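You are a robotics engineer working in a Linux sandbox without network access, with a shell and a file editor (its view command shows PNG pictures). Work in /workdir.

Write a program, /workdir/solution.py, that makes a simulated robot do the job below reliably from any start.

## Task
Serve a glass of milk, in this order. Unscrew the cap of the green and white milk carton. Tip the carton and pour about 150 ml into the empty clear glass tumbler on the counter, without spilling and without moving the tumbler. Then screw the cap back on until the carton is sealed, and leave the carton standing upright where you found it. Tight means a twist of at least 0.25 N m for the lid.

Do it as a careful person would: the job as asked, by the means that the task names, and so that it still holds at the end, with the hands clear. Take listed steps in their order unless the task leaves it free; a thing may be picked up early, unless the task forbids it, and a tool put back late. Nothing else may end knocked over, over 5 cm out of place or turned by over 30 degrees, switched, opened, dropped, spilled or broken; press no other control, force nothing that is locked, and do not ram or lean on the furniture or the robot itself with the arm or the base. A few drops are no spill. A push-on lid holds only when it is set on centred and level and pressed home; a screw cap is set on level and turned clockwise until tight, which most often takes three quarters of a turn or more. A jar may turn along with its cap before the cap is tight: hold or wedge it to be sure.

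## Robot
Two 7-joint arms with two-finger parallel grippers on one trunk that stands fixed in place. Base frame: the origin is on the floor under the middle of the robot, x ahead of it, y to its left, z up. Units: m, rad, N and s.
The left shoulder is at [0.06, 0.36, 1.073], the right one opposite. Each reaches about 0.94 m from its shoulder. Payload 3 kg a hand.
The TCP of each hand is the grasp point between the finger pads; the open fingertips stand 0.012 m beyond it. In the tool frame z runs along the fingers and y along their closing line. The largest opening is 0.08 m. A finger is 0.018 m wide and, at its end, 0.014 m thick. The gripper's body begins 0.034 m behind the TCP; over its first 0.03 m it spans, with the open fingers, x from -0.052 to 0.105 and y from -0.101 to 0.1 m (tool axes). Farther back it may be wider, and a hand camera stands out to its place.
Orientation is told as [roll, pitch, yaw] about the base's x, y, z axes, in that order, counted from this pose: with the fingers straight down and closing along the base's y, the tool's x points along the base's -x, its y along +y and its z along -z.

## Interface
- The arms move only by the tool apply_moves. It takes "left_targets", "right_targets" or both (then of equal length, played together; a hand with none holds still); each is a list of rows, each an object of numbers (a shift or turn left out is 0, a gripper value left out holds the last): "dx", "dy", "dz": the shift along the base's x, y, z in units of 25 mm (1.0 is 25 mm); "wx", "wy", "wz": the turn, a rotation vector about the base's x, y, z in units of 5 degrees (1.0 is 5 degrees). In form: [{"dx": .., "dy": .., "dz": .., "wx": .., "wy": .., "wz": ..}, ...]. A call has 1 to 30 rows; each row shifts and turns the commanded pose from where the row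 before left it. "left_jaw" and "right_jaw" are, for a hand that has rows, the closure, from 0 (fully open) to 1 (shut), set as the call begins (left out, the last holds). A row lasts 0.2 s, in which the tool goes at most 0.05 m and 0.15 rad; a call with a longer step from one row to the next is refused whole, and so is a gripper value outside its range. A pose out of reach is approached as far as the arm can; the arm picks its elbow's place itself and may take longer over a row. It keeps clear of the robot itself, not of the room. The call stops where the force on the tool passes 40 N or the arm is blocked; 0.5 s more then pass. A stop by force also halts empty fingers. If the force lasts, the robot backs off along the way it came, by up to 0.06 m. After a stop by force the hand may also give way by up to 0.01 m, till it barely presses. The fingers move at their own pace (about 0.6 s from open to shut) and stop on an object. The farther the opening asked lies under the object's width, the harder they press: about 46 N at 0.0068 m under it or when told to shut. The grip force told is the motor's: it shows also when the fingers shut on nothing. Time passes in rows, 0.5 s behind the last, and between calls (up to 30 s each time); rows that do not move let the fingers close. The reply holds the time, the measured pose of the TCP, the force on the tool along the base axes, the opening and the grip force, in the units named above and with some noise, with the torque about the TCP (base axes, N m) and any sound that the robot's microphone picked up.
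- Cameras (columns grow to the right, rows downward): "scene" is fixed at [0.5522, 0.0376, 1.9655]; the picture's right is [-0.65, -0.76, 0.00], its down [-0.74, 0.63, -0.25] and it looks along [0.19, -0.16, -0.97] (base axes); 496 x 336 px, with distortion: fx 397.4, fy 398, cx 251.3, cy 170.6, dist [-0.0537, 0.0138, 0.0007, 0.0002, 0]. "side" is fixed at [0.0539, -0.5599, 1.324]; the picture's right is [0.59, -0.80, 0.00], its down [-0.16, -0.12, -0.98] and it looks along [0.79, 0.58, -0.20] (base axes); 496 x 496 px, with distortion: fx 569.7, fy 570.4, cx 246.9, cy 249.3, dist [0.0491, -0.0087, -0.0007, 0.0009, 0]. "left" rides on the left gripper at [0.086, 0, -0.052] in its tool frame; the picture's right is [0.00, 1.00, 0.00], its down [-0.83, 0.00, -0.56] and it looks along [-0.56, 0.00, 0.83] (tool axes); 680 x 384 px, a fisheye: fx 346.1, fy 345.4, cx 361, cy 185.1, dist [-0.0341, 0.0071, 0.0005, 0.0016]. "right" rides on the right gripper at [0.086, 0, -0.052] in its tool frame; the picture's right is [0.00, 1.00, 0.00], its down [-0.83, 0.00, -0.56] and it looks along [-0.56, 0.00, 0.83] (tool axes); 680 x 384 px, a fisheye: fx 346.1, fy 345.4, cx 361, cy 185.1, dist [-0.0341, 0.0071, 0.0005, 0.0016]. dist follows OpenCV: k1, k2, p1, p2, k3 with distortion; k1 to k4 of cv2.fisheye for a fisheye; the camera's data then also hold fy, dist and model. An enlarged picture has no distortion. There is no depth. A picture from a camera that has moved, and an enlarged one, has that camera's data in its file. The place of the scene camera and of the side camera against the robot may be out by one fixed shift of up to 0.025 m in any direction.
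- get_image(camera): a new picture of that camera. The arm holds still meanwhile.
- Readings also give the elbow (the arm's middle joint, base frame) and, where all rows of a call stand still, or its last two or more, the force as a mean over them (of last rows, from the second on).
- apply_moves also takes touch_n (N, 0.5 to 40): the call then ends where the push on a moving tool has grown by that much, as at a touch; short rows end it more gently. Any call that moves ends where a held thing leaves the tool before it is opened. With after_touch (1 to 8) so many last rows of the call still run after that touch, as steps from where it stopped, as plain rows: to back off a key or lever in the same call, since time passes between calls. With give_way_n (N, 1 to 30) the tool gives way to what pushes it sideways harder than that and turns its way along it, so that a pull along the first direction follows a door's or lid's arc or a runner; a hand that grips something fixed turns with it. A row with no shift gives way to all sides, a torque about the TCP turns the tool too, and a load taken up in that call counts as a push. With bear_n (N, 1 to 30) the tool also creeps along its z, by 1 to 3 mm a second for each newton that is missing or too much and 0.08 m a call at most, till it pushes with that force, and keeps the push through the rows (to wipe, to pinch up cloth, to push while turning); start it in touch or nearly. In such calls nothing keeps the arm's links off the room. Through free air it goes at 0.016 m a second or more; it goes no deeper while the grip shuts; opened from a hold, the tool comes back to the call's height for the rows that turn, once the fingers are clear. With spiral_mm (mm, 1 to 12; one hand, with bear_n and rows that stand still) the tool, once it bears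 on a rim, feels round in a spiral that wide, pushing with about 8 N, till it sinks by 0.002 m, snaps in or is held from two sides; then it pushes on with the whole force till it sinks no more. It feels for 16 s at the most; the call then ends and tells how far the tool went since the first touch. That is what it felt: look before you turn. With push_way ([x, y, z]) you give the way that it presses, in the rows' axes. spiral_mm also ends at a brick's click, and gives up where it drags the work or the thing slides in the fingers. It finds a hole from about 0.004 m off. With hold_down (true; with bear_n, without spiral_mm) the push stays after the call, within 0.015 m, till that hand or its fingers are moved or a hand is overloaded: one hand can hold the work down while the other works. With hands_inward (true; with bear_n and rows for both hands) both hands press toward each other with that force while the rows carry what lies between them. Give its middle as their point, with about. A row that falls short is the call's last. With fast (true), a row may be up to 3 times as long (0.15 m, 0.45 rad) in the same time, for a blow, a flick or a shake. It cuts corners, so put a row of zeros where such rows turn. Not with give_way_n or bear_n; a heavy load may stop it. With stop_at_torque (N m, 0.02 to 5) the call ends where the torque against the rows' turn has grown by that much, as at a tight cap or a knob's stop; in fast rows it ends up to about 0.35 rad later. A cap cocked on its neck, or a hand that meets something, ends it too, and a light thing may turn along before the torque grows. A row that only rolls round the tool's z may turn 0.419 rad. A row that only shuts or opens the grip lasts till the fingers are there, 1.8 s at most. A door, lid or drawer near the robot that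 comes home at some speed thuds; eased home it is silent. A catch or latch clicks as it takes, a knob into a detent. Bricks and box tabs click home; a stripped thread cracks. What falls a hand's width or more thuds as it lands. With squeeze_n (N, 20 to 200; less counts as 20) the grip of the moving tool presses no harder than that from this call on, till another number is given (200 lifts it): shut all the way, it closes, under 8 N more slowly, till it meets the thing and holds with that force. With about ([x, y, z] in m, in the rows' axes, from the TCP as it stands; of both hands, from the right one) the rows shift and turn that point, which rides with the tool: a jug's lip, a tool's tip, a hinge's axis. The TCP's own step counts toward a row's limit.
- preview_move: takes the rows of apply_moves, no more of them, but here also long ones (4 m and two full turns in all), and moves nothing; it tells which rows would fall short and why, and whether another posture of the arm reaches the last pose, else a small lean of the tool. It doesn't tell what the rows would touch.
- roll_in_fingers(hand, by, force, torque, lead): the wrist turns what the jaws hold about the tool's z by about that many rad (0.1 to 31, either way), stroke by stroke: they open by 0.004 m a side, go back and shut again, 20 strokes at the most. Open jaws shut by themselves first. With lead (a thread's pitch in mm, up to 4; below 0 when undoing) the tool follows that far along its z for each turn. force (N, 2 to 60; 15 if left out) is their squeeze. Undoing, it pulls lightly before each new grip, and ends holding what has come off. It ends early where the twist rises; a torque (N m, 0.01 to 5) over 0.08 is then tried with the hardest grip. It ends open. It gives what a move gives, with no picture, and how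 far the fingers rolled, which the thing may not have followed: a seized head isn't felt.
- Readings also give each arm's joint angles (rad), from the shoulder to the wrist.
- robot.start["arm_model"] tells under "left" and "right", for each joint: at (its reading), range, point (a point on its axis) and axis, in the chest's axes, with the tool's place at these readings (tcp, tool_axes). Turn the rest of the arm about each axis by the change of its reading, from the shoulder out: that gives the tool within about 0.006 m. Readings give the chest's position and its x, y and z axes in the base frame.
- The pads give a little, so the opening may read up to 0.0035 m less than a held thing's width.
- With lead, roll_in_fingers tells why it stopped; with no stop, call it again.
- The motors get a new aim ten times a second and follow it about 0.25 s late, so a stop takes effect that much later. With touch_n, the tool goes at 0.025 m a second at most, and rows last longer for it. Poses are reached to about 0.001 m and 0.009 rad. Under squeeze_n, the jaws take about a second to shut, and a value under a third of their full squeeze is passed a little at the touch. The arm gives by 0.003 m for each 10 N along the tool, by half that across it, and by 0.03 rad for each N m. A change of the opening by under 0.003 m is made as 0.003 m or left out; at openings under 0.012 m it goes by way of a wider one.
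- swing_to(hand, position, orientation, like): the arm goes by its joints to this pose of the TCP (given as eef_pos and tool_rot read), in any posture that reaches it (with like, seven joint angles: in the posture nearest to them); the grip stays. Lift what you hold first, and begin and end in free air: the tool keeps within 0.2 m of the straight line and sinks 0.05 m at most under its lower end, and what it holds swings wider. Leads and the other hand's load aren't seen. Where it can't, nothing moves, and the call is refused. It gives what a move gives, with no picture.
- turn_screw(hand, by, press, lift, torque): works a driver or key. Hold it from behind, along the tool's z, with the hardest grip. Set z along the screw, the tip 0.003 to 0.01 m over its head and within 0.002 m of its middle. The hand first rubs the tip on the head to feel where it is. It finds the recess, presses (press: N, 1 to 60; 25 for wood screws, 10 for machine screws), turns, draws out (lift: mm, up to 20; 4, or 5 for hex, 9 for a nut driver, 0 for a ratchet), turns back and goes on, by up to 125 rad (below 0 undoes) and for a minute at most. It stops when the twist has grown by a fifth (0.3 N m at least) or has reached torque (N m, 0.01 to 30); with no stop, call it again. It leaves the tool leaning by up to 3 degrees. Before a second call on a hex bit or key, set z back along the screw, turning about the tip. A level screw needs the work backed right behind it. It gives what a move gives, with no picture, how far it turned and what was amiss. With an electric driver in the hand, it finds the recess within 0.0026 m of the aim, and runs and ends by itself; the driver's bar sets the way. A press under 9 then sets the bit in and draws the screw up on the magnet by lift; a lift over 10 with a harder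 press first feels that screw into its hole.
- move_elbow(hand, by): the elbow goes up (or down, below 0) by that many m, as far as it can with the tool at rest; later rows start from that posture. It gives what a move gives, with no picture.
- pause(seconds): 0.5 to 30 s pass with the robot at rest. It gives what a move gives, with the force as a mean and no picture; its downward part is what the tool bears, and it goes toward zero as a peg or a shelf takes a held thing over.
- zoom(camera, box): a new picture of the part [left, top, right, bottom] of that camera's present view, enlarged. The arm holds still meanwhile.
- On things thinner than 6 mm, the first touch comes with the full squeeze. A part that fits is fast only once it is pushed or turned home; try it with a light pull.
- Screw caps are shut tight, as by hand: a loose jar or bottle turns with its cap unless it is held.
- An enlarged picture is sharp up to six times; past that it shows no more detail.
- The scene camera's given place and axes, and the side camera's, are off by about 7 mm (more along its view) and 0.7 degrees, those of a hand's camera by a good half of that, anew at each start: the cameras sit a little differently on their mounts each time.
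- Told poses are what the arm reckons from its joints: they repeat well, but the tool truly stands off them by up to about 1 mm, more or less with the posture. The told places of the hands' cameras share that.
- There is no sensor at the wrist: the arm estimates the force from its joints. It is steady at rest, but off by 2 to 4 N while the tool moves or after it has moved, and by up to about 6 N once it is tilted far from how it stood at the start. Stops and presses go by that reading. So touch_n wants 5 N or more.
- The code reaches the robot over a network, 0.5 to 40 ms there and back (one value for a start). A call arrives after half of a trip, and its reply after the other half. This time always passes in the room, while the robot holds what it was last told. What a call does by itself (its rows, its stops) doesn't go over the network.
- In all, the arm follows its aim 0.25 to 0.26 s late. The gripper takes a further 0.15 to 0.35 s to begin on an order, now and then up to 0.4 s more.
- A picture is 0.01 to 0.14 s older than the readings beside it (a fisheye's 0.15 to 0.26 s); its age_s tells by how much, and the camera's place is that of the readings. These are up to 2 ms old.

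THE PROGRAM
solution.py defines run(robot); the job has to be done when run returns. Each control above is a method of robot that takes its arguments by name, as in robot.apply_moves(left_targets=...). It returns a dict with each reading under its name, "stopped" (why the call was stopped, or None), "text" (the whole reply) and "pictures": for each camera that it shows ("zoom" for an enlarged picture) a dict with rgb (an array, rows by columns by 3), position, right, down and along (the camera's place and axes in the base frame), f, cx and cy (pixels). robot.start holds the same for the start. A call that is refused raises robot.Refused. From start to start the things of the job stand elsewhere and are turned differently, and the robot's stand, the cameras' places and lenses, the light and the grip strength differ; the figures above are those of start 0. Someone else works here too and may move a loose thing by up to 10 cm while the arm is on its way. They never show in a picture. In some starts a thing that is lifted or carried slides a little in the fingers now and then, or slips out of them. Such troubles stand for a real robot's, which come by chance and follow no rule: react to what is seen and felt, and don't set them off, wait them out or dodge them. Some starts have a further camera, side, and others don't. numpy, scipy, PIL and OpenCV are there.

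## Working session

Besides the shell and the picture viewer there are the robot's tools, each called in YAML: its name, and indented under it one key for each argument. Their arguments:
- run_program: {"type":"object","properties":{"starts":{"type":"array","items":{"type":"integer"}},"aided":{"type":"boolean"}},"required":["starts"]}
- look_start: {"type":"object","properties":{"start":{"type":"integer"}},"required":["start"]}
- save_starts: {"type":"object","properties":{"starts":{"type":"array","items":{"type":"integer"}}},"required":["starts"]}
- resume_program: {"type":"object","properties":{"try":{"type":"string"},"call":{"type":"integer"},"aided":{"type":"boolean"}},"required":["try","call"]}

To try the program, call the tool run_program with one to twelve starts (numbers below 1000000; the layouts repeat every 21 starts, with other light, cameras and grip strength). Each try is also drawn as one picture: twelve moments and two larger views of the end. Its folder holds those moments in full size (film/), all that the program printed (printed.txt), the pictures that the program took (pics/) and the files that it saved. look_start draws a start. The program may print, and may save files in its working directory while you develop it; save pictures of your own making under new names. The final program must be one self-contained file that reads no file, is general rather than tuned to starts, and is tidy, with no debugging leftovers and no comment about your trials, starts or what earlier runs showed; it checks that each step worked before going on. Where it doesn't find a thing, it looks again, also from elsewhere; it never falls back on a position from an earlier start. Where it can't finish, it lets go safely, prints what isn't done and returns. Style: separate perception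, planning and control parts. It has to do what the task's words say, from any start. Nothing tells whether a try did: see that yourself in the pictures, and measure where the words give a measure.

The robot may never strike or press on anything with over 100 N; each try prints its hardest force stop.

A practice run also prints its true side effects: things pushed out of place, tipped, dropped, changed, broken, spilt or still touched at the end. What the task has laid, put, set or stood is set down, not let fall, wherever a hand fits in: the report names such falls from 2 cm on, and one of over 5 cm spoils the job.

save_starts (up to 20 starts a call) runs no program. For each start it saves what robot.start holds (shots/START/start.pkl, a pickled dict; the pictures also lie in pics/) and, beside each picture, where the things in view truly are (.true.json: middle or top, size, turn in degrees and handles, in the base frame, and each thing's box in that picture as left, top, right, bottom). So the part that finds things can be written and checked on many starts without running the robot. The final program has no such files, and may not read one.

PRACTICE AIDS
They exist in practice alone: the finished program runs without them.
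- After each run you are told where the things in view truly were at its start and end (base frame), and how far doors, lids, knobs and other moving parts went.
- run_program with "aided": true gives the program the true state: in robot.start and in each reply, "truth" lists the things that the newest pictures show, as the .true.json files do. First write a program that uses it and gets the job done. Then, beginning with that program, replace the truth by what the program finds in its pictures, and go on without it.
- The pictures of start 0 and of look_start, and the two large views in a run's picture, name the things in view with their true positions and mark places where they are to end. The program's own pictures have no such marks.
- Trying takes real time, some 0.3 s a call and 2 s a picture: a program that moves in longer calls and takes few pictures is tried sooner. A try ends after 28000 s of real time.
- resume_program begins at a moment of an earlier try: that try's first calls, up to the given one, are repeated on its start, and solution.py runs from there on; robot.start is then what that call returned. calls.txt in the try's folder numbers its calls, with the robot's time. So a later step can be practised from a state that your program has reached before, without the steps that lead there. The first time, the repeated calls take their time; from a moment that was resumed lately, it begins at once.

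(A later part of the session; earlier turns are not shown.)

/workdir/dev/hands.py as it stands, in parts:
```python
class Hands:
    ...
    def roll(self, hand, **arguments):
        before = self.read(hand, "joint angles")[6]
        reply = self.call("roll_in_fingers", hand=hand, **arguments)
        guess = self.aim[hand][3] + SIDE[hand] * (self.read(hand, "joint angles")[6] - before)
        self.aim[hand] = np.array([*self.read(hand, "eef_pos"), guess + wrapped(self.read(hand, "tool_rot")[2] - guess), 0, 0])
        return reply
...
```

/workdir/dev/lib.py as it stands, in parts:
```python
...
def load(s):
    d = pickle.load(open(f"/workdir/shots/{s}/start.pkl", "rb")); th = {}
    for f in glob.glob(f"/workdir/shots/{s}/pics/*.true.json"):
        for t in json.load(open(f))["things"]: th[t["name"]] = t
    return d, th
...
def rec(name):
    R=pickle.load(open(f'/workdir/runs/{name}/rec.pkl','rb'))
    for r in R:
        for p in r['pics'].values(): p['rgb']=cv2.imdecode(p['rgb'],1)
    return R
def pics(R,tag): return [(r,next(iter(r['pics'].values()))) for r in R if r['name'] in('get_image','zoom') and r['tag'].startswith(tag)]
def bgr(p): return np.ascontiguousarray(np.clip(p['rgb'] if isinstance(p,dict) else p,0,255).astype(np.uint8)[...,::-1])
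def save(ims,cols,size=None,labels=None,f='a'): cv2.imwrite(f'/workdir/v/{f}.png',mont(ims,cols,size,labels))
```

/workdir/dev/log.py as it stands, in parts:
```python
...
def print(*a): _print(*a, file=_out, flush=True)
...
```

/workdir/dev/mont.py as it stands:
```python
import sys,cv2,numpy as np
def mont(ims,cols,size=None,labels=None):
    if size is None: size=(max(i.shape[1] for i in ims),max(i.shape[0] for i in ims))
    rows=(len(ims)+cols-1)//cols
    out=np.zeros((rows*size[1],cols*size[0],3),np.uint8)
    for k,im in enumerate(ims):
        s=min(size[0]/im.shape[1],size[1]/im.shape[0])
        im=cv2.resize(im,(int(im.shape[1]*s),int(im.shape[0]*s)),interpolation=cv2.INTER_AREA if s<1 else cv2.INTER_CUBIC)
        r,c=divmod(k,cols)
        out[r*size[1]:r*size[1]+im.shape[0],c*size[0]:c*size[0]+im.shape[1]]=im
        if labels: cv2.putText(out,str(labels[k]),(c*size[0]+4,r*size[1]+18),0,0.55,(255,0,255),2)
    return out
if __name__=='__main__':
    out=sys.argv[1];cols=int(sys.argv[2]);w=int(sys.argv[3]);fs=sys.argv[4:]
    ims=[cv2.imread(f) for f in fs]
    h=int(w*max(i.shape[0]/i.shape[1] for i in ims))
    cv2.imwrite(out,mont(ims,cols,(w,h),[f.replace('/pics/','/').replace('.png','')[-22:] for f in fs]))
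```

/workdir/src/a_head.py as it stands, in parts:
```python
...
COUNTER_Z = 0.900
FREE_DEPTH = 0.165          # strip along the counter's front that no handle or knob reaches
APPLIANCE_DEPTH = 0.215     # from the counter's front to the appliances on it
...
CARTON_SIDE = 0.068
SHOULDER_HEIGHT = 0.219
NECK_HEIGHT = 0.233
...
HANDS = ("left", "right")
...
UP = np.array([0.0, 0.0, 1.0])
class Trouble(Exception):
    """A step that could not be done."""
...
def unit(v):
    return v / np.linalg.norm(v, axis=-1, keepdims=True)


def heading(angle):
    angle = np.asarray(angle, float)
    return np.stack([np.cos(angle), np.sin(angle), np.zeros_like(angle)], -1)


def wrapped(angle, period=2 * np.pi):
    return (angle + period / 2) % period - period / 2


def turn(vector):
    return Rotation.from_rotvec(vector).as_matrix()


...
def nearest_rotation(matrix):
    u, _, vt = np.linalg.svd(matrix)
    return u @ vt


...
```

```bash
cd /workdir; cut -c1-220 runs/010_start14/log.txt | grep -v "stops so far"
```

```text
start t=166.4 B [0.5837 0.0623 1.1617] -130.2 [-0.4  0.2 -2.4] [-0.1  -0.01  0.02] 0.026 | A [-0.9  2.7 -5.2] [-0.16  0.13 -0.22] ([0.584, 0.062, 1.155], -51.0, 0, [0.584, 0.062, 1.035])
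turn 0 0 t=167.1 B [0.584  0.0627 1.1612] -140.3 [-0.6  1.4 -2.8] [-0.28 -0.16 -0.04] 0.026 | A [-0.8  2.7 -5.2] [-0.15  0.12 -0.22] ([0.584, 0.063, 1.154], -61.0, 0, [0.584, 0.062, 1.035])
turn 0 1 t=167.9 B [0.5835 0.0622 1.1608] -149.9 [ 0.4  0.3 -3.2] [-0.11 -0.07 -0.08] 0.026 | A [-2.   2.7 -5.6] [-0.02  0.07 -0.09] 
turn 0 2 t=168.7 B [0.5839 0.0623 1.1607] -160.0 [ 0.4  0.7 -2.6] [-0.11  0.09 -0.05] 0.026 | A [-0.8  2.8 -5.5] [-0.02  0.14 -0.09] 
turn 0 3 t=169.4 B [0.5842 0.0622 1.1614] -170.2 [-0.6  0.1 -1.3] [-0.03 -0.12 -0.04] 0.026 | A [-0.9  2.6 -5.4] [-0.02  0.15 -0.08] 
turn 0 4 t=170.2 B [0.5839 0.0623 1.1609] 179.9 [ 1.4  0.9 -2. ] [-0.14  0.05  0.  ] 0.026 | A [-1.6  2.4 -6. ] [-0.06  0.05 -0.2 ] ([0.584, 0.063, 1.154], -100.0, 0, [0.584, 0.062, 1.035])
turn 0 5 t=171.0 B [0.5837 0.0627 1.1608] 169.8 [ 0.6  0.3 -2.8] [-0.04  0.03 -0.05] 0.026 | A [-0.7  2.8 -5.8] [-0.03  0.13 -0.23] 
turn 0 6 t=171.9 B [0.5834 0.0627 1.1605] 160.0 [-0.6  0.6 -2.5] [-0.18 -0.13 -0.05] 0.026 | A [-1.3  3.  -5.9] [-0.06  0.03 -0.17] 
turn 0 7 t=172.7 B [0.5837 0.0627 1.1604] 149.8 [-0.7  0.8 -0.7] [-0.15 -0.03  0.03] 0.026 | A [-0.6  2.7 -6.1] [-0.04  0.07 -0.17] 
turn 0 8 t=173.4 B [0.5839 0.0628 1.161 ] 139.8 [ 0.1  0.4 -1.2] [-0.05  0.06  0.1 ] 0.026 | A [-0.6  3.  -6. ] [-0.04  0.08 -0.2 ] ([0.584, 0.063, 1.154], -141.0, 0, [0.584, 0.062, 1.035])
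turn 0 9 t=174.1 B [0.5837 0.0627 1.1604] 129.9 [-0.5 -1.2 -1.3] [ 0.04 -0.06 -0.07] 0.026 | A [-0.7  2.5 -6. ] [ 0.06  0.08 -0.12] 
turn 0 10 t=174.8 B [0.5839 0.0629 1.1603] 119.8 [-1.4 -0.6 -1.3] [-0.04 -0.05 -0.04] 0.026 | A [-0.9  2.5 -5.8] [ 0.05  0.1  -0.12] 
turn 0 11 t=175.5 B [0.5841 0.0622 1.1597] 109.8 [ 1.4  0.2 -4.3] [ 0.06  0.   -0.08] 0.026 | A [-1.3  2.1 -3.6] [-0.04  0.06 -0.22] 
turn 0 12 t=176.2 B [0.5842 0.0625 1.1596] 99.7 [-0.7  1.5 -5.1] [-0.25 -0.1  -0.01] 0.026 | A [-1.   2.6 -3.3] [-0.11  0.08 -0.22] ([0.584, 0.062, 1.153], 179.0, 0, [0.584, 0.062, 1.035])
regrip t=180.4 B [0.5842 0.0624 1.1605] -130.3 [-1.3  0.6 -2.7] [-0.11 -0.18 -0.08] 0.026 | A [-0.4  2.2 -5.3] [-0.16  0.03 -0.11] ([0.584, 0.062, 1.152], 179.0, 0, [0.584, 0.062, 1.035])
turn 1 0 t=181.2 B [0.5841 0.0622 1.1604] -140.4 [ 0.4  0.5 -0.9] [-0.15 -0.33 -0.03] 0.026 | A [-1.5  2.3 -5.2] [-0.12  0.09 -0.16] ([0.584, 0.062, 1.152], 169.0, 1, [0.583, 0.062, 1.035])
turn 1 1 t=181.9 B [0.5841 0.0624 1.1603] -150.2 [-0.6  0.8 -0.7] [-0.22 -0.23 -0.1 ] 0.026 | A [-0.9  2.8 -5.6] [-0.04  0.16 -0.2 ] 
turn 1 2 t=182.6 B [0.5843 0.0625 1.1599] -160.2 [-0.1  1.7 -1.8] [-0.25 -0.12 -0.09] 0.026 | A [-0.8  1.8 -5.5] [ 0.02  0.22 -0.27] 
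turn 1 3 t=183.4 B [0.5839 0.0629 1.1597] -170.3 [ 1.1  0.3 -2.5] [-0.36  0.   -0.07] 0.026 | A [-1.8  1.7 -5.9] [ 0.28  0.12 -0.41] 
turn 1 4 t=184.1 B [0.584  0.0625 1.1596] 179.7 [ 0.6  1.9 -3.3] [-0.56 -0.13  0.02] 0.026 | A [-1.9  1.9 -4.8] [ 0.31  0.13 -0.42] ([0.584, 0.063, 1.151], 129.0, 0, [0.583, 0.062, 1.034])
turn 1 5 t=184.9 B [0.5841 0.0625 1.1594] 169.8 [-0.2  1.   0.2] [-0.46 -0.07 -0.03] 0.026 | A [-1.2  1.6 -5.8] [ 0.31  0.12 -0.38] 
turn 1 6 t=185.6 B [0.5841 0.0626 1.1594] 159.7 [-0.6  1.8 -1.7] [-0.49 -0.13  0.07] 0.026 | A [-1.3  1.8 -5.7] [ 0.3   0.08 -0.4 ] 
turn 1 7 t=186.3 B [0.5839 0.0626 1.1593] 149.9 [-1.   0.6 -1. ] [-0.25 -0.05  0.  ] 0.026 | A [-1.6  1.8 -5.6] [ 0.42  0.06 -0.35] 
turn 1 8 t=187.1 B [0.5837 0.0624 1.1593] 139.9 [ 0.1  1.1 -2.1] [-0.39  0.08  0.06] 0.026 | A [-1.2  1.4 -5.6] [ 0.51  0.11 -0.44] ([0.584, 0.062, 1.151], 90.0, 0, [0.584, 0.062, 1.034])
turn 1 9 t=187.9 B [0.5833 0.0629 1.1591] 129.7 [ 1.8  2.6 -1.1] [-0.32  0.12 -0.09] 0.026 | A [-1.7  1.2 -5.6] [ 0.21  0.13 -0.33] 
turn 1 10 t=188.7 B [0.5835 0.0627 1.1591] 119.7 [ 0.4  2.1 -1.4] [-0.29  0.04 -0.05] 0.026 | A [-1.5  1.3 -5.6] [ 0.2   0.23 -0.45] 
turn 1 11 t=189.4 B [0.5838 0.0629 1.1589] 110.0 [-0.2  2.6 -1. ] [-0.25 -0.2  -0.07] 0.026 | A [-1.6  1.6 -5.5] [ 0.14  0.36 -0.43] 
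turn 1 12 t=190.1 B [0.5839 0.0632 1.1589] 99.8 [-1.6  1.8 -2.1] [-0.1  -0.2  -0.08] 0.026 | A [-1.2  1.2 -4.9] [ 0.03  0.46 -0.43] ([0.584, 0.063, 1.15], 50.0, 1, [0.584, 0.062, 1.034])
regrip t=194.7 B [0.5838 0.0626 1.1586] -130.1 [-0.5  1.4 -2.5] [-0.16  0.06 -0.12] 0.026 | A [-0.6  3.2 -5.4] [-0.12  0.2  -0.24] ([0.584, 0.063, 1.151], 50.0, 1, [0.584, 0.062, 1.035])
turn 2 0 t=195.4 B [0.584  0.0625 1.1586] -135.2 [-1.3  0.3 -1.9] [-0.05 -0.04 -0.09] 0.026 | A [-0.3  2.7 -5.5] [-0.09  0.22 -0.22] ([0.584, 0.063, 1.151], 44.0, 1, [0.584, 0.062, 1.035])
turn 2 1 t=196.2 B [0.5841 0.0626 1.1585] -140.1 [-2.1  1.  -3. ] [-0.05 -0.18 -0.06] 0.026 | A [ 0.1  2.5 -5.4] [-0.08  0.26 -0.22] 
turn 2 2 t=196.9 B [0.584  0.0628 1.1586] -145.1 [-2.1  0.8 -3.1] [-0.16 -0.17 -0.02] 0.026 | A [-0.1  3.  -4.7] [-0.12  0.25 -0.25] 
turn 2 3 t=197.6 B [0.5838 0.0627 1.1587] -150.1 [-1.5  0.  -1.8] [-0.13 -0.07 -0.06] 0.026 | A [ 1.2  3.5 -3.7] [-0.07  0.41 -0.26] 
turn 2 4 t=199.1 B [0.5838 0.0627 1.1586] -155.1 [-1.1  0.4 -3.2] [-0.12 -0.18 -0.08] 0.026 | A [ 0.3  3.3 -2.5] [-0.03  0.37 -0.23] ([0.584, 0.063, 1.151], 25.0, 1, [0.584, 0.062, 1.036])
turn 2 5 t=199.8 B [0.5838 0.0628 1.1586] -160.1 [-1.7 -0.5 -1.2] [ 0.   -0.25 -0.07] 0.026 | A [ 0.3  3.4 -2. ] [-0.02  0.36 -0.24] 
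turn 2 6 t=200.5 B [0.5838 0.0628 1.1586] -165.1 [-1.4  0.1 -3.2] [-0.05 -0.1  -0.07] 0.026 | A [ 0.4  3.2 -2. ] [ 0.    0.35 -0.22] 
turn 2 7 t=201.2 B [0.5839 0.0627 1.1585] -170.1 [-1.5  1.  -3.4] [-0.1  -0.06 -0.14] 0.026 | A [ 0.7  3.5 -1.9] [ 0.08  0.37 -0.25] 
turn 2 8 t=201.9 B [0.5838 0.0627 1.1585] -175.2 [ 0.2 -0.1 -2.6] [ 0.    0.08 -0.17] 0.026 | A [ 0.5  3.4 -1.9] [ 0.09  0.34 -0.28] ([0.584, 0.063, 1.151], 5.0, 0, [0.584, 0.062, 1.036])
turn 2 9 t=202.7 B [0.5838 0.0628 1.1588] 179.9 [-1.9  1.5 -3.6] [-0.26 -0.13 -0.18] 0.026 | A [ 0.7  3.4 -0.7] [ 0.    0.37 -0.34] 
turn 2 10 t=203.4 B [0.5838 0.0628 1.1584] 175.0 [-3.   0.2 -2.1] [-0.07 -0.19 -0.06] 0.026 | A [ 0.3  3.1 -1.6] [ 0.    0.29 -0.35] 
turn 2 11 t=204.1 B [0.5838 0.0628 1.1584] 169.8 [-0.6  0.  -2.5] [ 0.   -0.04 -0.01] 0.026 | A [ 0.   3.2 -1.2] [-0.03  0.29 -0.41] 
turn 2 12 t=204.8 B [0.5837 0.0625 1.1584] 164.8 [-1.2  2.6 -0.9] [-0.26 -0.07  0.  ] 0.026 | A [ 0.4  3.2 -1.1] [-0.06  0.28 -0.28] ([0.584, 0.062, 1.151], -16.0, 0, [0.584, 0.062, 1.036])
turn 2 13 t=206.3 B [0.5839 0.0626 1.1586] 159.8 [-0.6 -0.4 -2.8] [-0.07 -0.07  0.05] 0.026 | A [ 0.   2.9 -0.1] [-0.08  0.34 -0.32] 
turn 2 14 t=207.0 B [0.5841 0.0628 1.1586] 154.9 [ 0.1  0.3 -2. ] [-0.15 -0.03 -0.05] 0.026 | A [0.2 3.4 0.4] [ 0.1   0.43 -0.28] 
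turn 2 15 t=207.7 B [0.5839 0.0627 1.1586] 149.9 [-1.3 -0.3 -3.2] [-0.27 -0.07 -0.05] 0.026 | A [-0.1  4.   0.9] [ 0.02  0.42 -0.37] 
turn 2 16 t=208.4 B [0.5838 0.0631 1.1586] 145.0 [-2.8  2.  -3.4] [-0.35 -0.26 -0.02] 0.026 | A [-0.2  3.6  1.7] [-0.11  0.33 -0.24] ([0.584, 0.063, 1.151], -35.0, 0, [0.584, 0.062, 1.036])
turn 2 17 t=209.2 B [0.5841 0.063  1.1585] 139.9 [-2.4  1.2 -2.7] [-0.16 -0.16 -0.02] 0.026 | A [0.1 2.9 1.9] [-0.02  0.35 -0.31] 
turn 2 18 t=209.9 B [0.584  0.0631 1.1585] 134.8 [-1.6  0.8 -2.3] [-0.21 -0.12 -0.05] 0.026 | A [0.6 3.2 1.7] [-0.06  0.42 -0.21] 
turn 2 19 t=210.6 B [0.5842 0.0629 1.1583] 129.9 [-1.9  0.8 -3.2] [-0.19 -0.11  0.03] 0.026 | A [0.6 3.3 1.3] [-0.03  0.37 -0.21] 
turn 2 20 t=211.3 B [0.5842 0.0627 1.1583] 124.9 [-1.2  1.5 -3.3] [-0.31  0.03  0.01] 0.026 | A [0.6 2.8 1.6] [ 0.09  0.21 -0.36] ([0.584, 0.062, 1.151], -56.0, 0, [0.584, 0.062, 1.036])
turn 2 21 t=212.1 B [0.5842 0.0628 1.1584] 120.1 [-1.7 -0.4 -4.7] [-0.1  -0.03  0.15] 0.026 | A [0.6 2.5 1.2] [ 0.04  0.25 -0.5 ] 
turn 2 22 t=212.8 B [0.5841 0.0629 1.1582] 115.4 [-3.5  0.2 -3.9] [-0.07 -0.21  0.19] 0.026 | A [0.6 2.3 1.2] [ 0.03  0.22 -0.61] 
turn 2 23 t=213.5 B [0.5835 0.0626 1.1583] 110.2 [-1.6  0.9 -4. ] [-0.2  -0.1   0.33] 0.026 | A [-0.9  1.7  2.1] [ 0.03  0.07 -0.68] 
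turn 2 24 t=214.2 B [0.5838 0.0631 1.1582] 105.5 [-1.   2.9 -5.3] [-0.43 -0.21  0.44] 0.026 | A [-1.2  2.   3.5] [ 0.03 -0.04 -0.76] ([0.584, 0.063, 1.151], -74.0, 0, [0.584, 0.062, 1.036])
turn 2 25 t=215.0 B [0.5837 0.0632 1.1584] 100.9 [-1.9  0.5 -6.3] [-0.15 -0.16  0.6 ] 0.026 | A [-0.5  2.4  3.3] [-0.15 -0.02 -0.88] 
regrip t=219.9 B [0.5838 0.0626 1.1588] -130.1 [-1.6  0.6 -2.3] [-0.06 -0.13  0.01] 0.0258 | A [-0.1  2.4 -4.4] [-0.02  0.06 -0.2 ] ([0.584, 0.063, 1.15], -77.0, 0, [0.584, 0.062, 1.035])
```

```bash
cd /workdir/dev; cat > t8.py <<'E'
from lib import *
ims=[];L=[]
R=rec(sys.argv[1])
for tag in sys.argv[2:]:
    for r,p in pics(R,tag): ims.append(bgr(p)); L.append(f"{tag} {r['n']}")
save(ims,3,(600,339),L)
E
python3 t8.py 007_start6 survey ready standoff; python3 -c "
from lib import *
R=rec('007_start6'); r,p=pics(R,'survey')[0]; print({k:v for k,v in p.items() if k!='rgb'}); print(r['rep'].keys()); print(R[0]['rep'].keys()); print(r['rep']['truth'][0])"
```

```text
{'position': array([0.47 , 0.25 , 1.331]), 'right': array([ 0.423,  0.906, -0.002]), 'down': array([ 0.535, -0.248,  0.808]), 'along': array([ 0.732, -0.343, -0.589]), 'f': 346.1, 'cx': 361.0, 'cy': 185.1, 'fy': 345.4, 'dist': array([-0.034,  0.007,  0.001,  0.002]), 'model': 'fisheye', 'age_s': 0.206}
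dict_keys(['stopped', 'text', 'taken', 'truth'])
dict_keys(['stopped', 'text', 'clock', 'left_eef_pos', 'left_tool_rot', 'left_contact_force', 'left_moment', 'left_width', 'left_finger_force', 'left_joint angles', 'left_elbow', 'right_eef_pos', 'right_tool_rot', 'right_contact_force', 'right_moment', 'right_width', 'right_finger_force', 'right_joint angles', 'right_elbow', 'chest position', 'chest axes', 'truth', 'arm_model'])
{'name': 'milk carton', 'centre': [0.928, 0.106, 1.016], 'size': [0.069, 0.069, 0.233], 'yaw': -171.0, 'tilt': 0, 'foot_top_z': [0.9, 1.133]}
```

View /workdir/v/a.png

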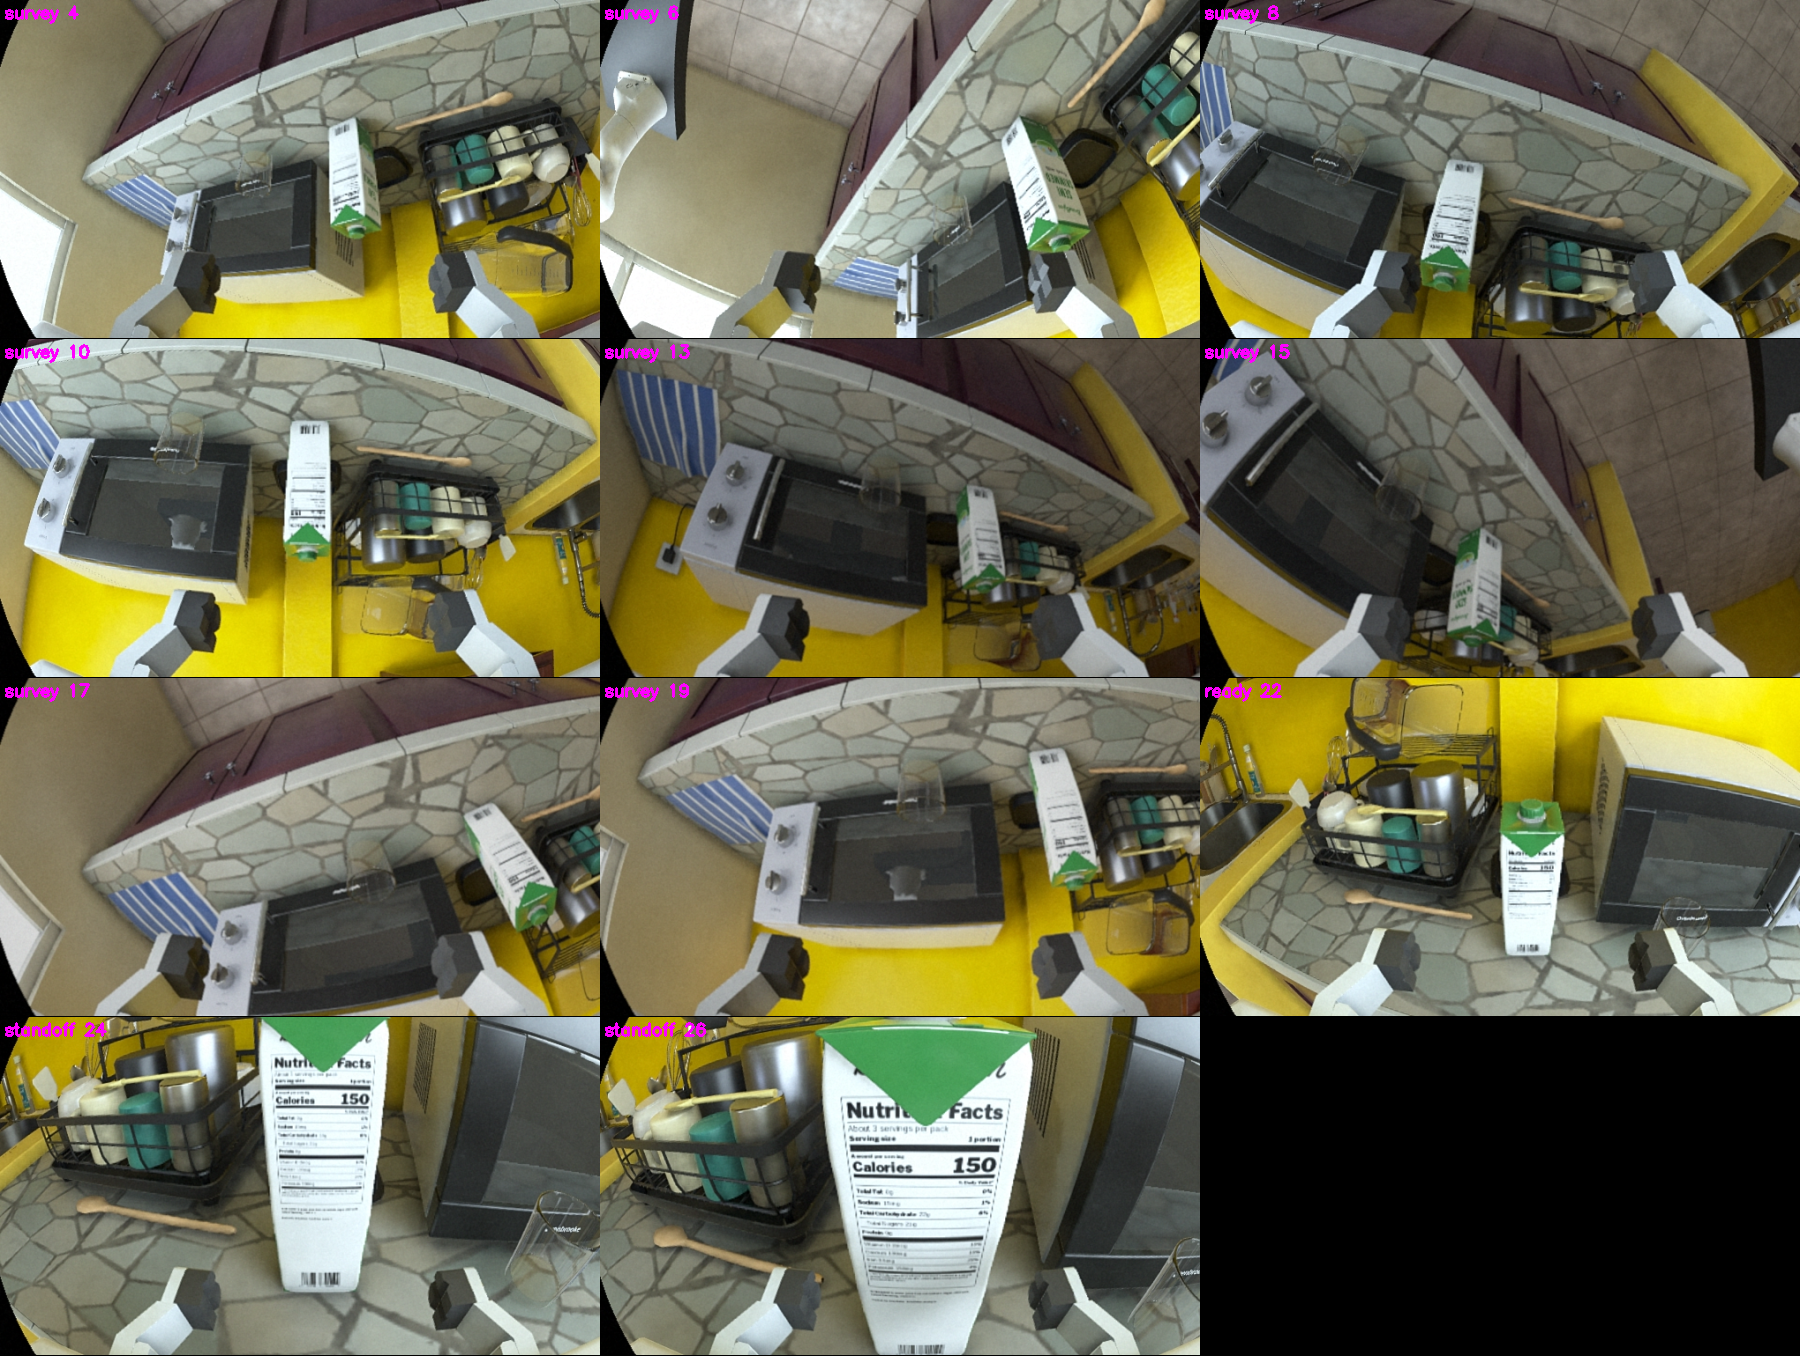

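```bash
cd /workdir; cat > src/b_see.py <<'E'
# ----------------------------------------------------------------------------- perception

class View:
    """One picture with its camera; mount is the camera's shift and turn from its told place."""

    def __init__(self, picture, mount=np.zeros(6)):
        self.picture, self.mount = picture, mount
        self.rgb = np.asarray(picture["rgb"], np.float32)
        self.log = np.log(self.rgb + 12)
        self.grey = self.log.mean(2)
        axes = nearest_rotation(np.column_stack([picture["right"], picture["down"], picture["along"]]))
        self.position = np.asarray(picture["position"], float) + axes @ mount[:3]
        self.axes = axes @ turn(mount[3:])
        self.focal = np.array([picture["f"], picture.get("fy", picture["f"])])
        self.centre = np.array([picture["cx"], picture["cy"]])
        self.dist = np.asarray(picture.get("dist", np.zeros(5)), float)
        self.fisheye = picture.get("model") == "fisheye"

    def project(self, points):
        x, y, z = np.moveaxis((points - self.position) @ self.axes, -1, 0)
        k = self.dist
        if self.fisheye:
            off = np.hypot(x, y) + 1e-12
            angle = np.arctan2(off, z)
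            scale = angle * np.polyval([*k[3::-1], 1], angle ** 2) / off
            flat = x * scale, y * scale
        else:
            x, y = x / np.maximum(z, 1e-6), y / np.maximum(z, 1e-6)
            r2 = np.minimum(x * x + y * y, 2.0)
            scale = np.polyval([k[4], k[1], k[0], 1], r2)
            flat = (x * scale + 2 * k[2] * x * y + k[3] * (r2 + 2 * x * x),
                    y * scale + 2 * k[3] * x * y + k[2] * (r2 + 2 * y * y))
        return np.stack(flat, -1) * self.focal + self.centre

    def shows(self, pixels):
        inside = np.all((pixels > 2) & (pixels < np.array(self.grey.shape[::-1]) - 3), -1)
        return inside & (np.linalg.norm((pixels - self.centre) / self.focal, axis=-1) < 0.97)

    def sample(self, image, points):
        """Values of one of this view's images at a table of points, and where they are in sight."""
        pixels = self.project(points).astype(np.float32)
        return cv2.remap(image, pixels, None, cv2.INTER_LINEAR), self.shows(pixels)


def level_grid(low, high, z, step):
    """Points of a level plane: rows go along x and columns along y."""
    x, y = np.meshgrid(np.arange(low[0], high[0], step), np.arange(low[1], high[1], step), indexing="ij")
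    return np.stack([x, y, np.full_like(x, z)], -1)


def blur(image, sigma):
    return cv2.GaussianBlur(image, (0, 0), sigma)


def summit(scores):
    """Row and column of the highest score, to a fraction of a step; None if it is on the border."""
    row, column = np.unravel_index(np.argmax(scores), scores.shape)
    if not (0 < row < scores.shape[0] - 1 and 0 < column < scores.shape[1] - 1):
        return None
    lines = scores[row - 1:row + 2, column], scores[row, column - 1:column + 2]
    return np.array([row, column]) + [(a - c) / (2 * (a - 2 * b + c) - 1e-12) for a, b, c in lines]


def counter_pattern(view, grid):
    flat, seen = view.sample(view.grey, grid)
    return blur(flat, 0.7) - blur(flat, 6), seen


def pattern_matches(views, reach):
    """Rows (view, view, place in the one, place in the other) of spots of the counter's pattern."""
    step, half = 0.0015, 14
    grid = level_grid(*WORKTOP, COUNTER_Z, step)
    patterns, seen = zip(*(counter_pattern(view, grid) for view in views))
    wide = half + int(reach / step)
    matches = []
    for row, column in itertools.product(*(range(wide, size - wide, 2 * half) for size in grid.shape[:2])):
        patch, window = (np.s_[row - k:row + k + 1, column - k:column + k + 1] for k in (half, wide))
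        for a, b in itertools.combinations([k for k in range(len(views)) if seen[k][window].all()], 2):
            scores = cv2.matchTemplate(patterns[b][window], patterns[a][patch], cv2.TM_CCOEFF_NORMED)
            best = summit(scores)
            if best is not None and scores.max() > 0.75:
                place = grid[row, column]
                matches.append((a, b, place, place + step * np.append(best - wide + half, 0)))
    return matches


def calibrate(pictures):
    """Mounts of the hand cameras that make their pictures of the counter agree.

    pictures lists (hand, picture).  Returns the mounts, the corrected views and the spots that agree.
    """
    count = len(pictures)
    spread = np.concatenate([np.tile([0.003] * 3 + [0.006] * 3, 2), np.tile([0.0005] * 3 + [0.001] * 3, count)])
    owner = np.kron(np.hstack([np.eye(2)[[HANDS.index(hand) for hand, _ in pictures]], np.eye(count)]), np.eye(6))
    owner = owner.reshape(count, 6, -1)
    errors = np.zeros(len(spread))
    corrected = lambda: [View(picture, part @ errors) for (_, picture), part in zip(pictures, owner)]

    def sensitivity(view, place):
        ray = place - view.position
        onto_counter = (np.eye(3) - np.outer(ray / ray[2], UP))[:2]
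        return onto_counter @ np.hstack([view.axes, np.cross(view.axes.T, ray).T])

    for reach, scales in ((0.020, (0.008, 0.004, 0.002, 0.001, 0.001)), (0.006, (0.001, 0.0007, 0.0005, 0.0005))):
        views = corrected()
        matches = pattern_matches(views, reach)
        if len(matches) < 50:
            raise Trouble("the counter is not seen")
        slope = np.array([sensitivity(views[a], p) @ owner[a] - sensitivity(views[b], q) @ owner[b] for a, b, p, q in matches])
        wanted = np.array([(q - p)[:2] for _, _, p, q in matches]) + slope @ errors
        for scale in scales:
            miss = np.linalg.norm(slope @ errors - wanted, axis=1)
            weight = np.repeat(1 / (scale ** 2 * (1 + (miss / scale) ** 2) ** 2), 2) / 4
            rows = slope.reshape(-1, len(errors))
            errors = np.linalg.solve(rows.T * weight @ rows + np.diag(spread ** -2), rows.T * weight @ wanted.ravel())
    spots = np.array([match[2] for match, off in zip(matches, miss) if off < 0.001])
    return dict(zip(HANDS, errors[:12].reshape(2, 6))), corrected(), spots
E
sed -i 's/^FREE_DEPTH = /WORKTOP = (0.56, -0.50), (1.04, 0.50)   # corners of the region within reach that is searched\nFREE_DEPTH = /' src/a_head.py
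cd dev; cat >> lib.py <<'E'

RUNS=['006_start1','006_start2']+[f'007_start{s}' for s in (0,3,4,5,6,7,9,12,14,17,19,21)]
def survey(R): return [(r['kw']['camera'],p) for r,p in pics(R,'survey')]
def truth(R,upto=None):
    T={}
    for r in R[:upto]:
        for t in r['rep'].get('truth') or []: T[t['name']]=t
    return T
def first_truth(R): return truth(R[:22][::-1])
E
cat > t9.py <<'E'
from lib import *
out={}
for n in RUNS:
    R=rec(n); S=survey(R); t=time.time()
    m,views,spots=calibrate(S)
    own=np.array([v.mount-m[h] for v,(h,_) in zip(views,S)])
    print(n,len(S),f'{time.time()-t:.1f}s',len(spots),np.percentile(spots[:,0],[0,2,98]),*[np.round(np.r_[m[h][:3]*1000,np.degrees(m[h][3:])],1) for h in HANDS],'own',np.round(np.abs(own).max(0)*1000,1))
    out[n]=(m,[v.mount for v in views],spots)
pickle.dump(out,open('cal.pkl','wb'))
E
python3 t9.py
```

```text
006_start1 8 2.7s 881 [0.671 0.713 0.965] [-1.6 -1.6 -6.6  0.3  0.  -0.1] [ 5.1  2.4 -8.5 -0.2 -0.2 -0.2] own [0.3 0.5 0.6 0.9 1.7 0.9]
006_start2 8 2.6s 863 [0.713 0.713 0.965] [-1.2 -1.1  5.   0.3  0.1  0.1] [-0.8  3.2 -2.9  0.3 -0.4  0. ] own [0.2 0.3 0.4 0.9 0.7 0.9]
007_start0 8 2.6s 979 [0.755 0.755 1.007] [ 1.7  0.3 -5.5  0.3 -0.   0. ] [ 0.7  0.8  1.6 -0.1 -0.1  0.2] own [0.3 1.3 0.5 3.2 1.2 2. ]
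007_start3 8 2.6s 1205 [0.755 0.755 0.965] [ 1.1 -3.3 -1.1 -0.1  0.2  0.1] [ 3.1  0.2 -0.2 -0.2  0.1  0.1] own [0.5 0.7 0.6 2.2 2.  1.6]
007_start4 8 2.6s 1134 [0.671 0.671 0.923] [-0.6  1.7 -1.8  0.  -0.1  0.5] [ 3.5  1.7 -0.1 -0.2 -0.2  0. ] own [0.6 0.4 0.4 0.6 1.1 2.4]
007_start5 8 2.6s 1047 [0.713 0.713 0.965] [ 1.2  0.7 -5.7  0.3 -0.1  0.4] [-1.7 -0.4  8.8  0.1 -0.1 -0.1] own [0.3 0.5 0.7 0.8 0.9 1.2]
007_start6 8 2.6s 1770 [0.713 0.755 0.965] [-2.4 -2.1 -0.2 -0.3  0.1 -0.2] [ 0.6 -1.2  6.7 -0.2  0.   0.2] own [0.5 0.6 0.7 1.5 2.  1.3]
007_start7 8 2.7s 1186 [0.671 0.713 0.923] [-0.7  1.   2.6 -0.1 -0.  -0.1] [ 4.1  2.2  0.2 -0.1  0.2  0.2] own [0.5 0.6 0.6 1.1 1.  0.9]
007_start9 8 2.6s 1161 [0.671 0.713 0.965] [-0.  -1.4  5.7 -0.  -0.1 -0.1] [ 2.3  2.8 -1.5  0.3  0.2  0.4] own [0.4 0.6 0.6 2.1 0.8 1.9]
007_start12 8 2.5s 1142 [0.713 0.713 0.965] [-0.5  3.7  4.4 -0.6  0.1 -0. ] [ 3.4 -5.6 -2.8 -0.4 -0.2  0.2] own [0.5 0.7 0.4 1.3 1.8 2.3]
007_start14 8 2.6s 1660 [0.755 0.755 0.965] [  1.6  -3.5 -13.8  -0.2  -0.1  -0. ] [-0.9 -0.8 -2.4 -0.2  0.3 -0.2] own [0.3 0.8 0.7 1.8 0.7 2. ]
007_start17 8 2.5s 1027 [0.671 0.671 0.923] [ 0.9 -0.6  5.5  0.4  0.2  0.1] [ 3.5 -4.3 -4.3  0.   0.5 -0.3] own [0.3 0.4 0.4 1.3 0.9 0.5]
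007_start19 8 2.4s 1034 [0.713 0.713 0.923] [ 0.7 -0.8 -3.5 -0.1  0.  -0. ] [ 1.4 -6.   1.4 -0.3  0.2 -0.1] own [0.4 0.9 0.4 2.9 1.1 0.9]
007_start21 8 2.4s 1038 [0.755 0.755 1.007] [ 2.5  3.9 -2.8  0.2  0.   0.2] [-4.  -2.2  1.5 -0.4  0.   0. ] own [0.2 0.5 0.3 1.2 0.9 1.4]
```

```bash
cd /workdir; cat >> src/b_see.py <<'E'


def edge_offsets(view, pixels, reach, thin):
    """For each stretch of an outline: its normal, how far along it an edge lies (px), and how clear that is."""
    along = unit(np.gradient(pixels, axis=1))
    normal = np.stack([-along[..., 1], along[..., 0]], -1)
    offsets = np.arange(-int(2 * reach) - 6, int(2 * reach) + 7) / 2
    places = (pixels[:, :, None] + offsets[:, None] * normal[:, :, None]).astype(np.float32)
    colours = cv2.remap(view.rgb, places.reshape(-1, len(offsets), 2), None, cv2.INTER_LINEAR, None, cv2.BORDER_REPLICATE)
    profile = colours.reshape(places.shape[:3] + (3,)).mean(1)
    change = np.linalg.norm(ndimage.gaussian_filter1d(profile, 2.0, axis=1, order=1 + thin), axis=2)
    change *= (5 + 10 * thin) / (np.linalg.norm(ndimage.gaussian_filter1d(profile, 4.0, axis=1), axis=2) + 40)
    best = np.argmax((change * np.exp(-0.5 * (offsets / reach) ** 2))[:, 5:-5], 1) + 5
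    rows = np.arange(len(best))
    for _ in range(2):
        best += np.argmax([change[rows, best + k] for k in (-1, 0, 1)], 0) - 1
    a, b, c = (change[rows, best + k] for k in (-1, 0, 1))
    peak = (b >= a) & (b >= c)
    return normal, offsets[best] + peak * (a - c) / (4 * (a - 2 * b + c) - 1e-9), peak * b / (b + 0.1)


def fit_outline(views, outline, guess, spread, reaches, thin=False):
    """Parameters that lay an outline onto the edges (or thin lines) in the views, and how well they do.

    outline(parameters, view) gives stretches of points and which of them face the camera.
    spread is the uncertainty of the guess and reaches are the distances (m) searched in turn.
    """
    guess, spread = np.array(guess, float), np.array(spread, float)
    change = np.zeros(len(guess))
    for reach in reaches:
        slopes, offsets, clear, scales = [], [], [], []
        for view in views:
            points, facing = outline(guess + change * spread, view)
            pixels = view.project(points)
            keep = facing & view.shows(pixels).all(1)
            if not keep.any():
                continue
            scale = max(reach * view.focal[0] / np.linalg.norm(points[keep].mean((0, 1)) - view.position), 1.5)
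            normal, offset, clearness = edge_offsets(view, pixels[keep], scale, thin)
            moved = [view.project(outline(guess + (change + 0.01 * e) * spread, view)[0][keep]) for e in np.eye(len(guess))]
            slopes.append(np.sum((moved - pixels[keep]) * normal, -1).mean(-1).T / 0.01)
            offsets.append(offset)
            clear.append(clearness)
            scales.append(np.full(len(offset), scale))
        if not slopes:
            return guess, 0.0
        slope, offset, clearness, scale = map(np.concatenate, (slopes, offsets, clear, scales))
        wanted = offset + slope @ change
        for tolerance in (scale, scale / 2, scale / 2, scale / 3, scale / 3):
            weight = clearness / (tolerance ** 2 * (1 + ((slope @ change - wanted) / tolerance) ** 2) ** 2)
            change = np.linalg.solve(slope.T * weight @ slope + np.eye(len(guess)), slope.T * weight @ wanted)
    return guess + change * spread, np.mean(clearness * (np.abs(slope @ change - wanted) < scale / 2))


def stretches(start, end, count):
    share = (np.arange(count)[:, None] + np.linspace(0.1, 0.9, 6)) / count
    return start + share[..., None] * (end - start)


def carton_outline(parameters, view):
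    """Edges of an upright carton at x, y, yaw and of that half width and height."""
    x, y, yaw, half, height = parameters
    foot, parts, facing = np.array([x, y, COUNTER_Z]), [], []
    normals = heading(yaw + np.pi / 2 * np.arange(4))
    lit = normals @ (view.position - foot) > half
    for k, (normal, across) in enumerate(zip(normals, np.roll(normals, -1, 0))):
        middle, corner = foot + half * normal, foot + (half - CARTON_ROUNDING) * (normal + across)
        parts += [stretches(corner + 0.01 * UP, corner + 0.2 * UP, 8),
                  stretches(middle - 0.027 * across + height * UP, middle + 0.027 * across + height * UP, 3),
                  stretches(middle - 0.027 * across, middle + 0.027 * across, 3)]
        facing += [lit[k] != lit[(k + 1) % 4]] * 8 + [not lit[k] and view.position[2] > foot[2] + height + 0.05] * 3 + [lit[k]] * 3
    return np.concatenate(parts), np.array(facing)


def greenness(view):
    return np.clip((view.log[..., 1] - np.maximum(view.log[..., 0], view.log[..., 2]) - 0.08) / 0.15, 0, 1)


def spot_carton(views):
    """Rough x, y and yaw of the carton from its green square top, and how much of that is green."""
    step = 0.003
    grid = level_grid(*WORKTOP, COUNTER_Z + SHOULDER_HEIGHT, step)
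    green, seen = map(np.array, zip(*(view.sample(greenness(view), grid) for view in views)))
    share = ((green * seen).sum(0) / np.maximum(seen.sum(0), 2)).astype(np.float32) ** 2
    local = level_grid((-20 * step,) * 2, (20.5 * step,) * 2, 0, step)
    yaws, scores = np.radians(np.arange(-45, 45, 5)), []
    for yaw in yaws:
        out = np.abs(local @ heading([yaw, yaw + np.pi / 2]).T).max(-1) - CARTON_SIDE / 2
        inside, around = out < 0, (out > 0) & (out < 0.012)
        scores.append(cv2.filter2D(share, -1, inside / inside.sum() - around / around.sum()))
    k, row, column = np.unravel_index(np.argmax(scores), np.shape(scores))
    return np.array([*grid[row, column, :2], yaws[k]]), np.max(scores)
E
sed -i 's/^SHOULDER_HEIGHT = /CARTON_ROUNDING = 0.0008\nSHOULDER_HEIGHT = /' src/a_head.py
cd dev; cat >> lib.py <<'E'
def cal(n,R):
    m,own,spots=pickle.load(open('/workdir/dev/cal.pkl','rb'))[n]
    return m,[View(p,o) for (h,p),o in zip(survey(R),own)],spots
def mviews(R,m,tag): return [(r,View(p,m[r['kw']['camera']])) for r,p in pics(R,tag)]
def draw(view,pts,col=(255,0,255),im=None,k=1):
    if im is None: im=cv2.resize(bgr(view.rgb),None,fx=k,fy=k,interpolation=cv2.INTER_CUBIC)
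    for u,v in (view.project(np.reshape(pts,(-1,3)))+.5)*k-.5:
        if 0<=u<im.shape[1]-1 and 0<=v<im.shape[0]-1: im[int(round(v)),int(round(u))]=col
    return im
def crop(im,view,p,half,k=1):
    u,v=((view.project(np.array(p))+.5)*k).astype(int); h=half*k
    return cv2.copyMakeBorder(im,2000,2000,2000,2000,0)[v+2000-h:v+2000+h,u+2000-h:u+2000+h]
E
cat > t10.py <<'E'
from lib import *
for n in RUNS:
    R=rec(n); m,views,spots=cal(n,R); T=first_truth(R)['milk carton']; t=time.time()
    tr=np.array([*T['centre'][:2],np.radians(T['yaw'])])
    err=lambda p: np.round([*(p[:2]-tr[:2])*1000,np.degrees(wrapped(p[2]-tr[2],np.pi/2)),*p[3:]*1000],1)
    g,sc=spot_carton(views); t1=time.time()
    p,q=fit_outline(views,carton_outline,[*g,.034,.219],[.01,.01,.1,.001,.003],(.008,.005,.003,.002))
    s=f'{n:12s} {t1-t:.1f} {time.time()-t1:.1f} {err(g)} {sc:.2f} | {err(p)} {q:.2f}'
    near=[v for _,v in mviews(R,m,'ready')+mviews(R,m,'standoff')]
    p2,q=fit_outline(near,carton_outline,p,[.01,.01,.1,.001,.003],(.005,.003,.002,.001))
    print(s,'|',err(p2),f'{q:.2f}')
E
python3 t10.py
```

```text
006_start1   0.1 0.1 [ 1. -2.  0.] 0.64 | [  0.1  -1.2   0.   33.8 221.3] 0.57 | [  0.2  -1.9  -0.8  33.5 220.5] 0.31
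006_start2   0.1 0.1 [3. 2. 0.] 0.59 | [  0.4   0.2  -0.6  33.6 221.5] 0.65 | [  3.3   1.3   0.2  34.1 221.8] 0.73
007_start0   0.1 0.1 [ 5. -1.  0.] 0.50 | [ -0.2  -0.4   1.   33.9 223.3] 0.58 | [  1.2  -1.5   4.   34.3 222.7] 0.35
007_start3   0.1 0.1 [-1. -2. -1.] 0.52 | [ -1.   -1.    0.5  33.9 221.6] 0.55 | [ -0.4   2.4   0.8  34.2 221.6] 0.64
007_start4   0.1 0.1 [1. 0. 9.] 0.53 | [ -0.6   0.2   0.2  34.2 221.5] 0.62 | [  5.3  -1.    0.5  35.3 219.7] 0.64
007_start5   0.1 0.1 [ 0. -1. -3.] 0.60 | [ -0.5  -1.1   0.4  33.7 221.2] 0.60 | [  2.   -2.5  -1.3  33.9 221.2] 0.51
007_start6   0.1 0.1 [-38.  -6.   1.] 0.40 | [-35.3  -4.2   2.1  32.  222. ] 0.21 | [-30.8  -3.5   1.5  30.8 222.1] 0.23
007_start7   0.1 0.1 [ 2.  0. -4.] 0.55 | [  0.5  -0.3   0.4  34.  221.7] 0.57 | [  0.2  -0.9   0.4  34.  221.6] 0.47
007_start9   0.1 0.1 [ 3. -1.  1.] 0.61 | [  0.3  -0.    0.2  33.8 221.5] 0.53 | [  1.3  -1.5  -1.   34.1 221.7] 0.56
007_start12  0.1 0.1 [-1. -1.  1.] 0.49 | [ -0.2  -0.6   0.6  34.1 222.1] 0.55 | [  0.7  -1.    0.5  34.2 223.9] 0.64
007_start14  0.1 0.1 [-2.  0.  4.] 0.37 | [ -0.1   0.5  -0.3  34.5 222.2] 0.62 | [  1.7   2.8   0.2  35.  222.1] 0.61
007_start17  0.1 0.1 [ 0. -3. -2.] 0.60 | [  0.6  -1.3  -0.9  34.2 221.8] 0.60 | [  2.5  -1.9   1.1  34.7 221.8] 0.45
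007_start19  0.1 0.1 [ 1. -1.  3.] 0.53 | [  0.7  -0.6   1.7  33.6 221.2] 0.59 | [  1.9  -1.9   0.9  33.7 221.4] 0.50
007_start21  0.1 0.1 [ 5. -1.  0.] 0.53 | [  0.5  -0.1   0.4  33.8 221.9] 0.58 | [  0.2  -0.2   0.8  33.7 221.1] 0.63
```

```bash
cd /workdir/dev; cat > t11.py <<'E'
from lib import *
ims=[]
for n in ('006_start2','007_start4','007_start0','007_start14'):
    R=rec(n); m,views,spots=cal(n,R); T=first_truth(R)['milk carton']
    tr=np.array([*T['centre'][:2],np.radians(T['yaw']),.034,.2217])
    near=[v for _,v in mviews(R,m,'ready')+mviews(R,m,'standoff')]
    for v,h,z in zip(near,(110,190,190),(1.04,1.03,1.06)):
        pts,f=carton_outline(tr,v); ims.append(crop(draw(v,pts[f],k=2),v,[*tr[:2],z],h,2))
save(ims,6,(330,330))
save(ims[:6],3,(640,640))
E
python3 t11.py
```

```text
(no output)
```

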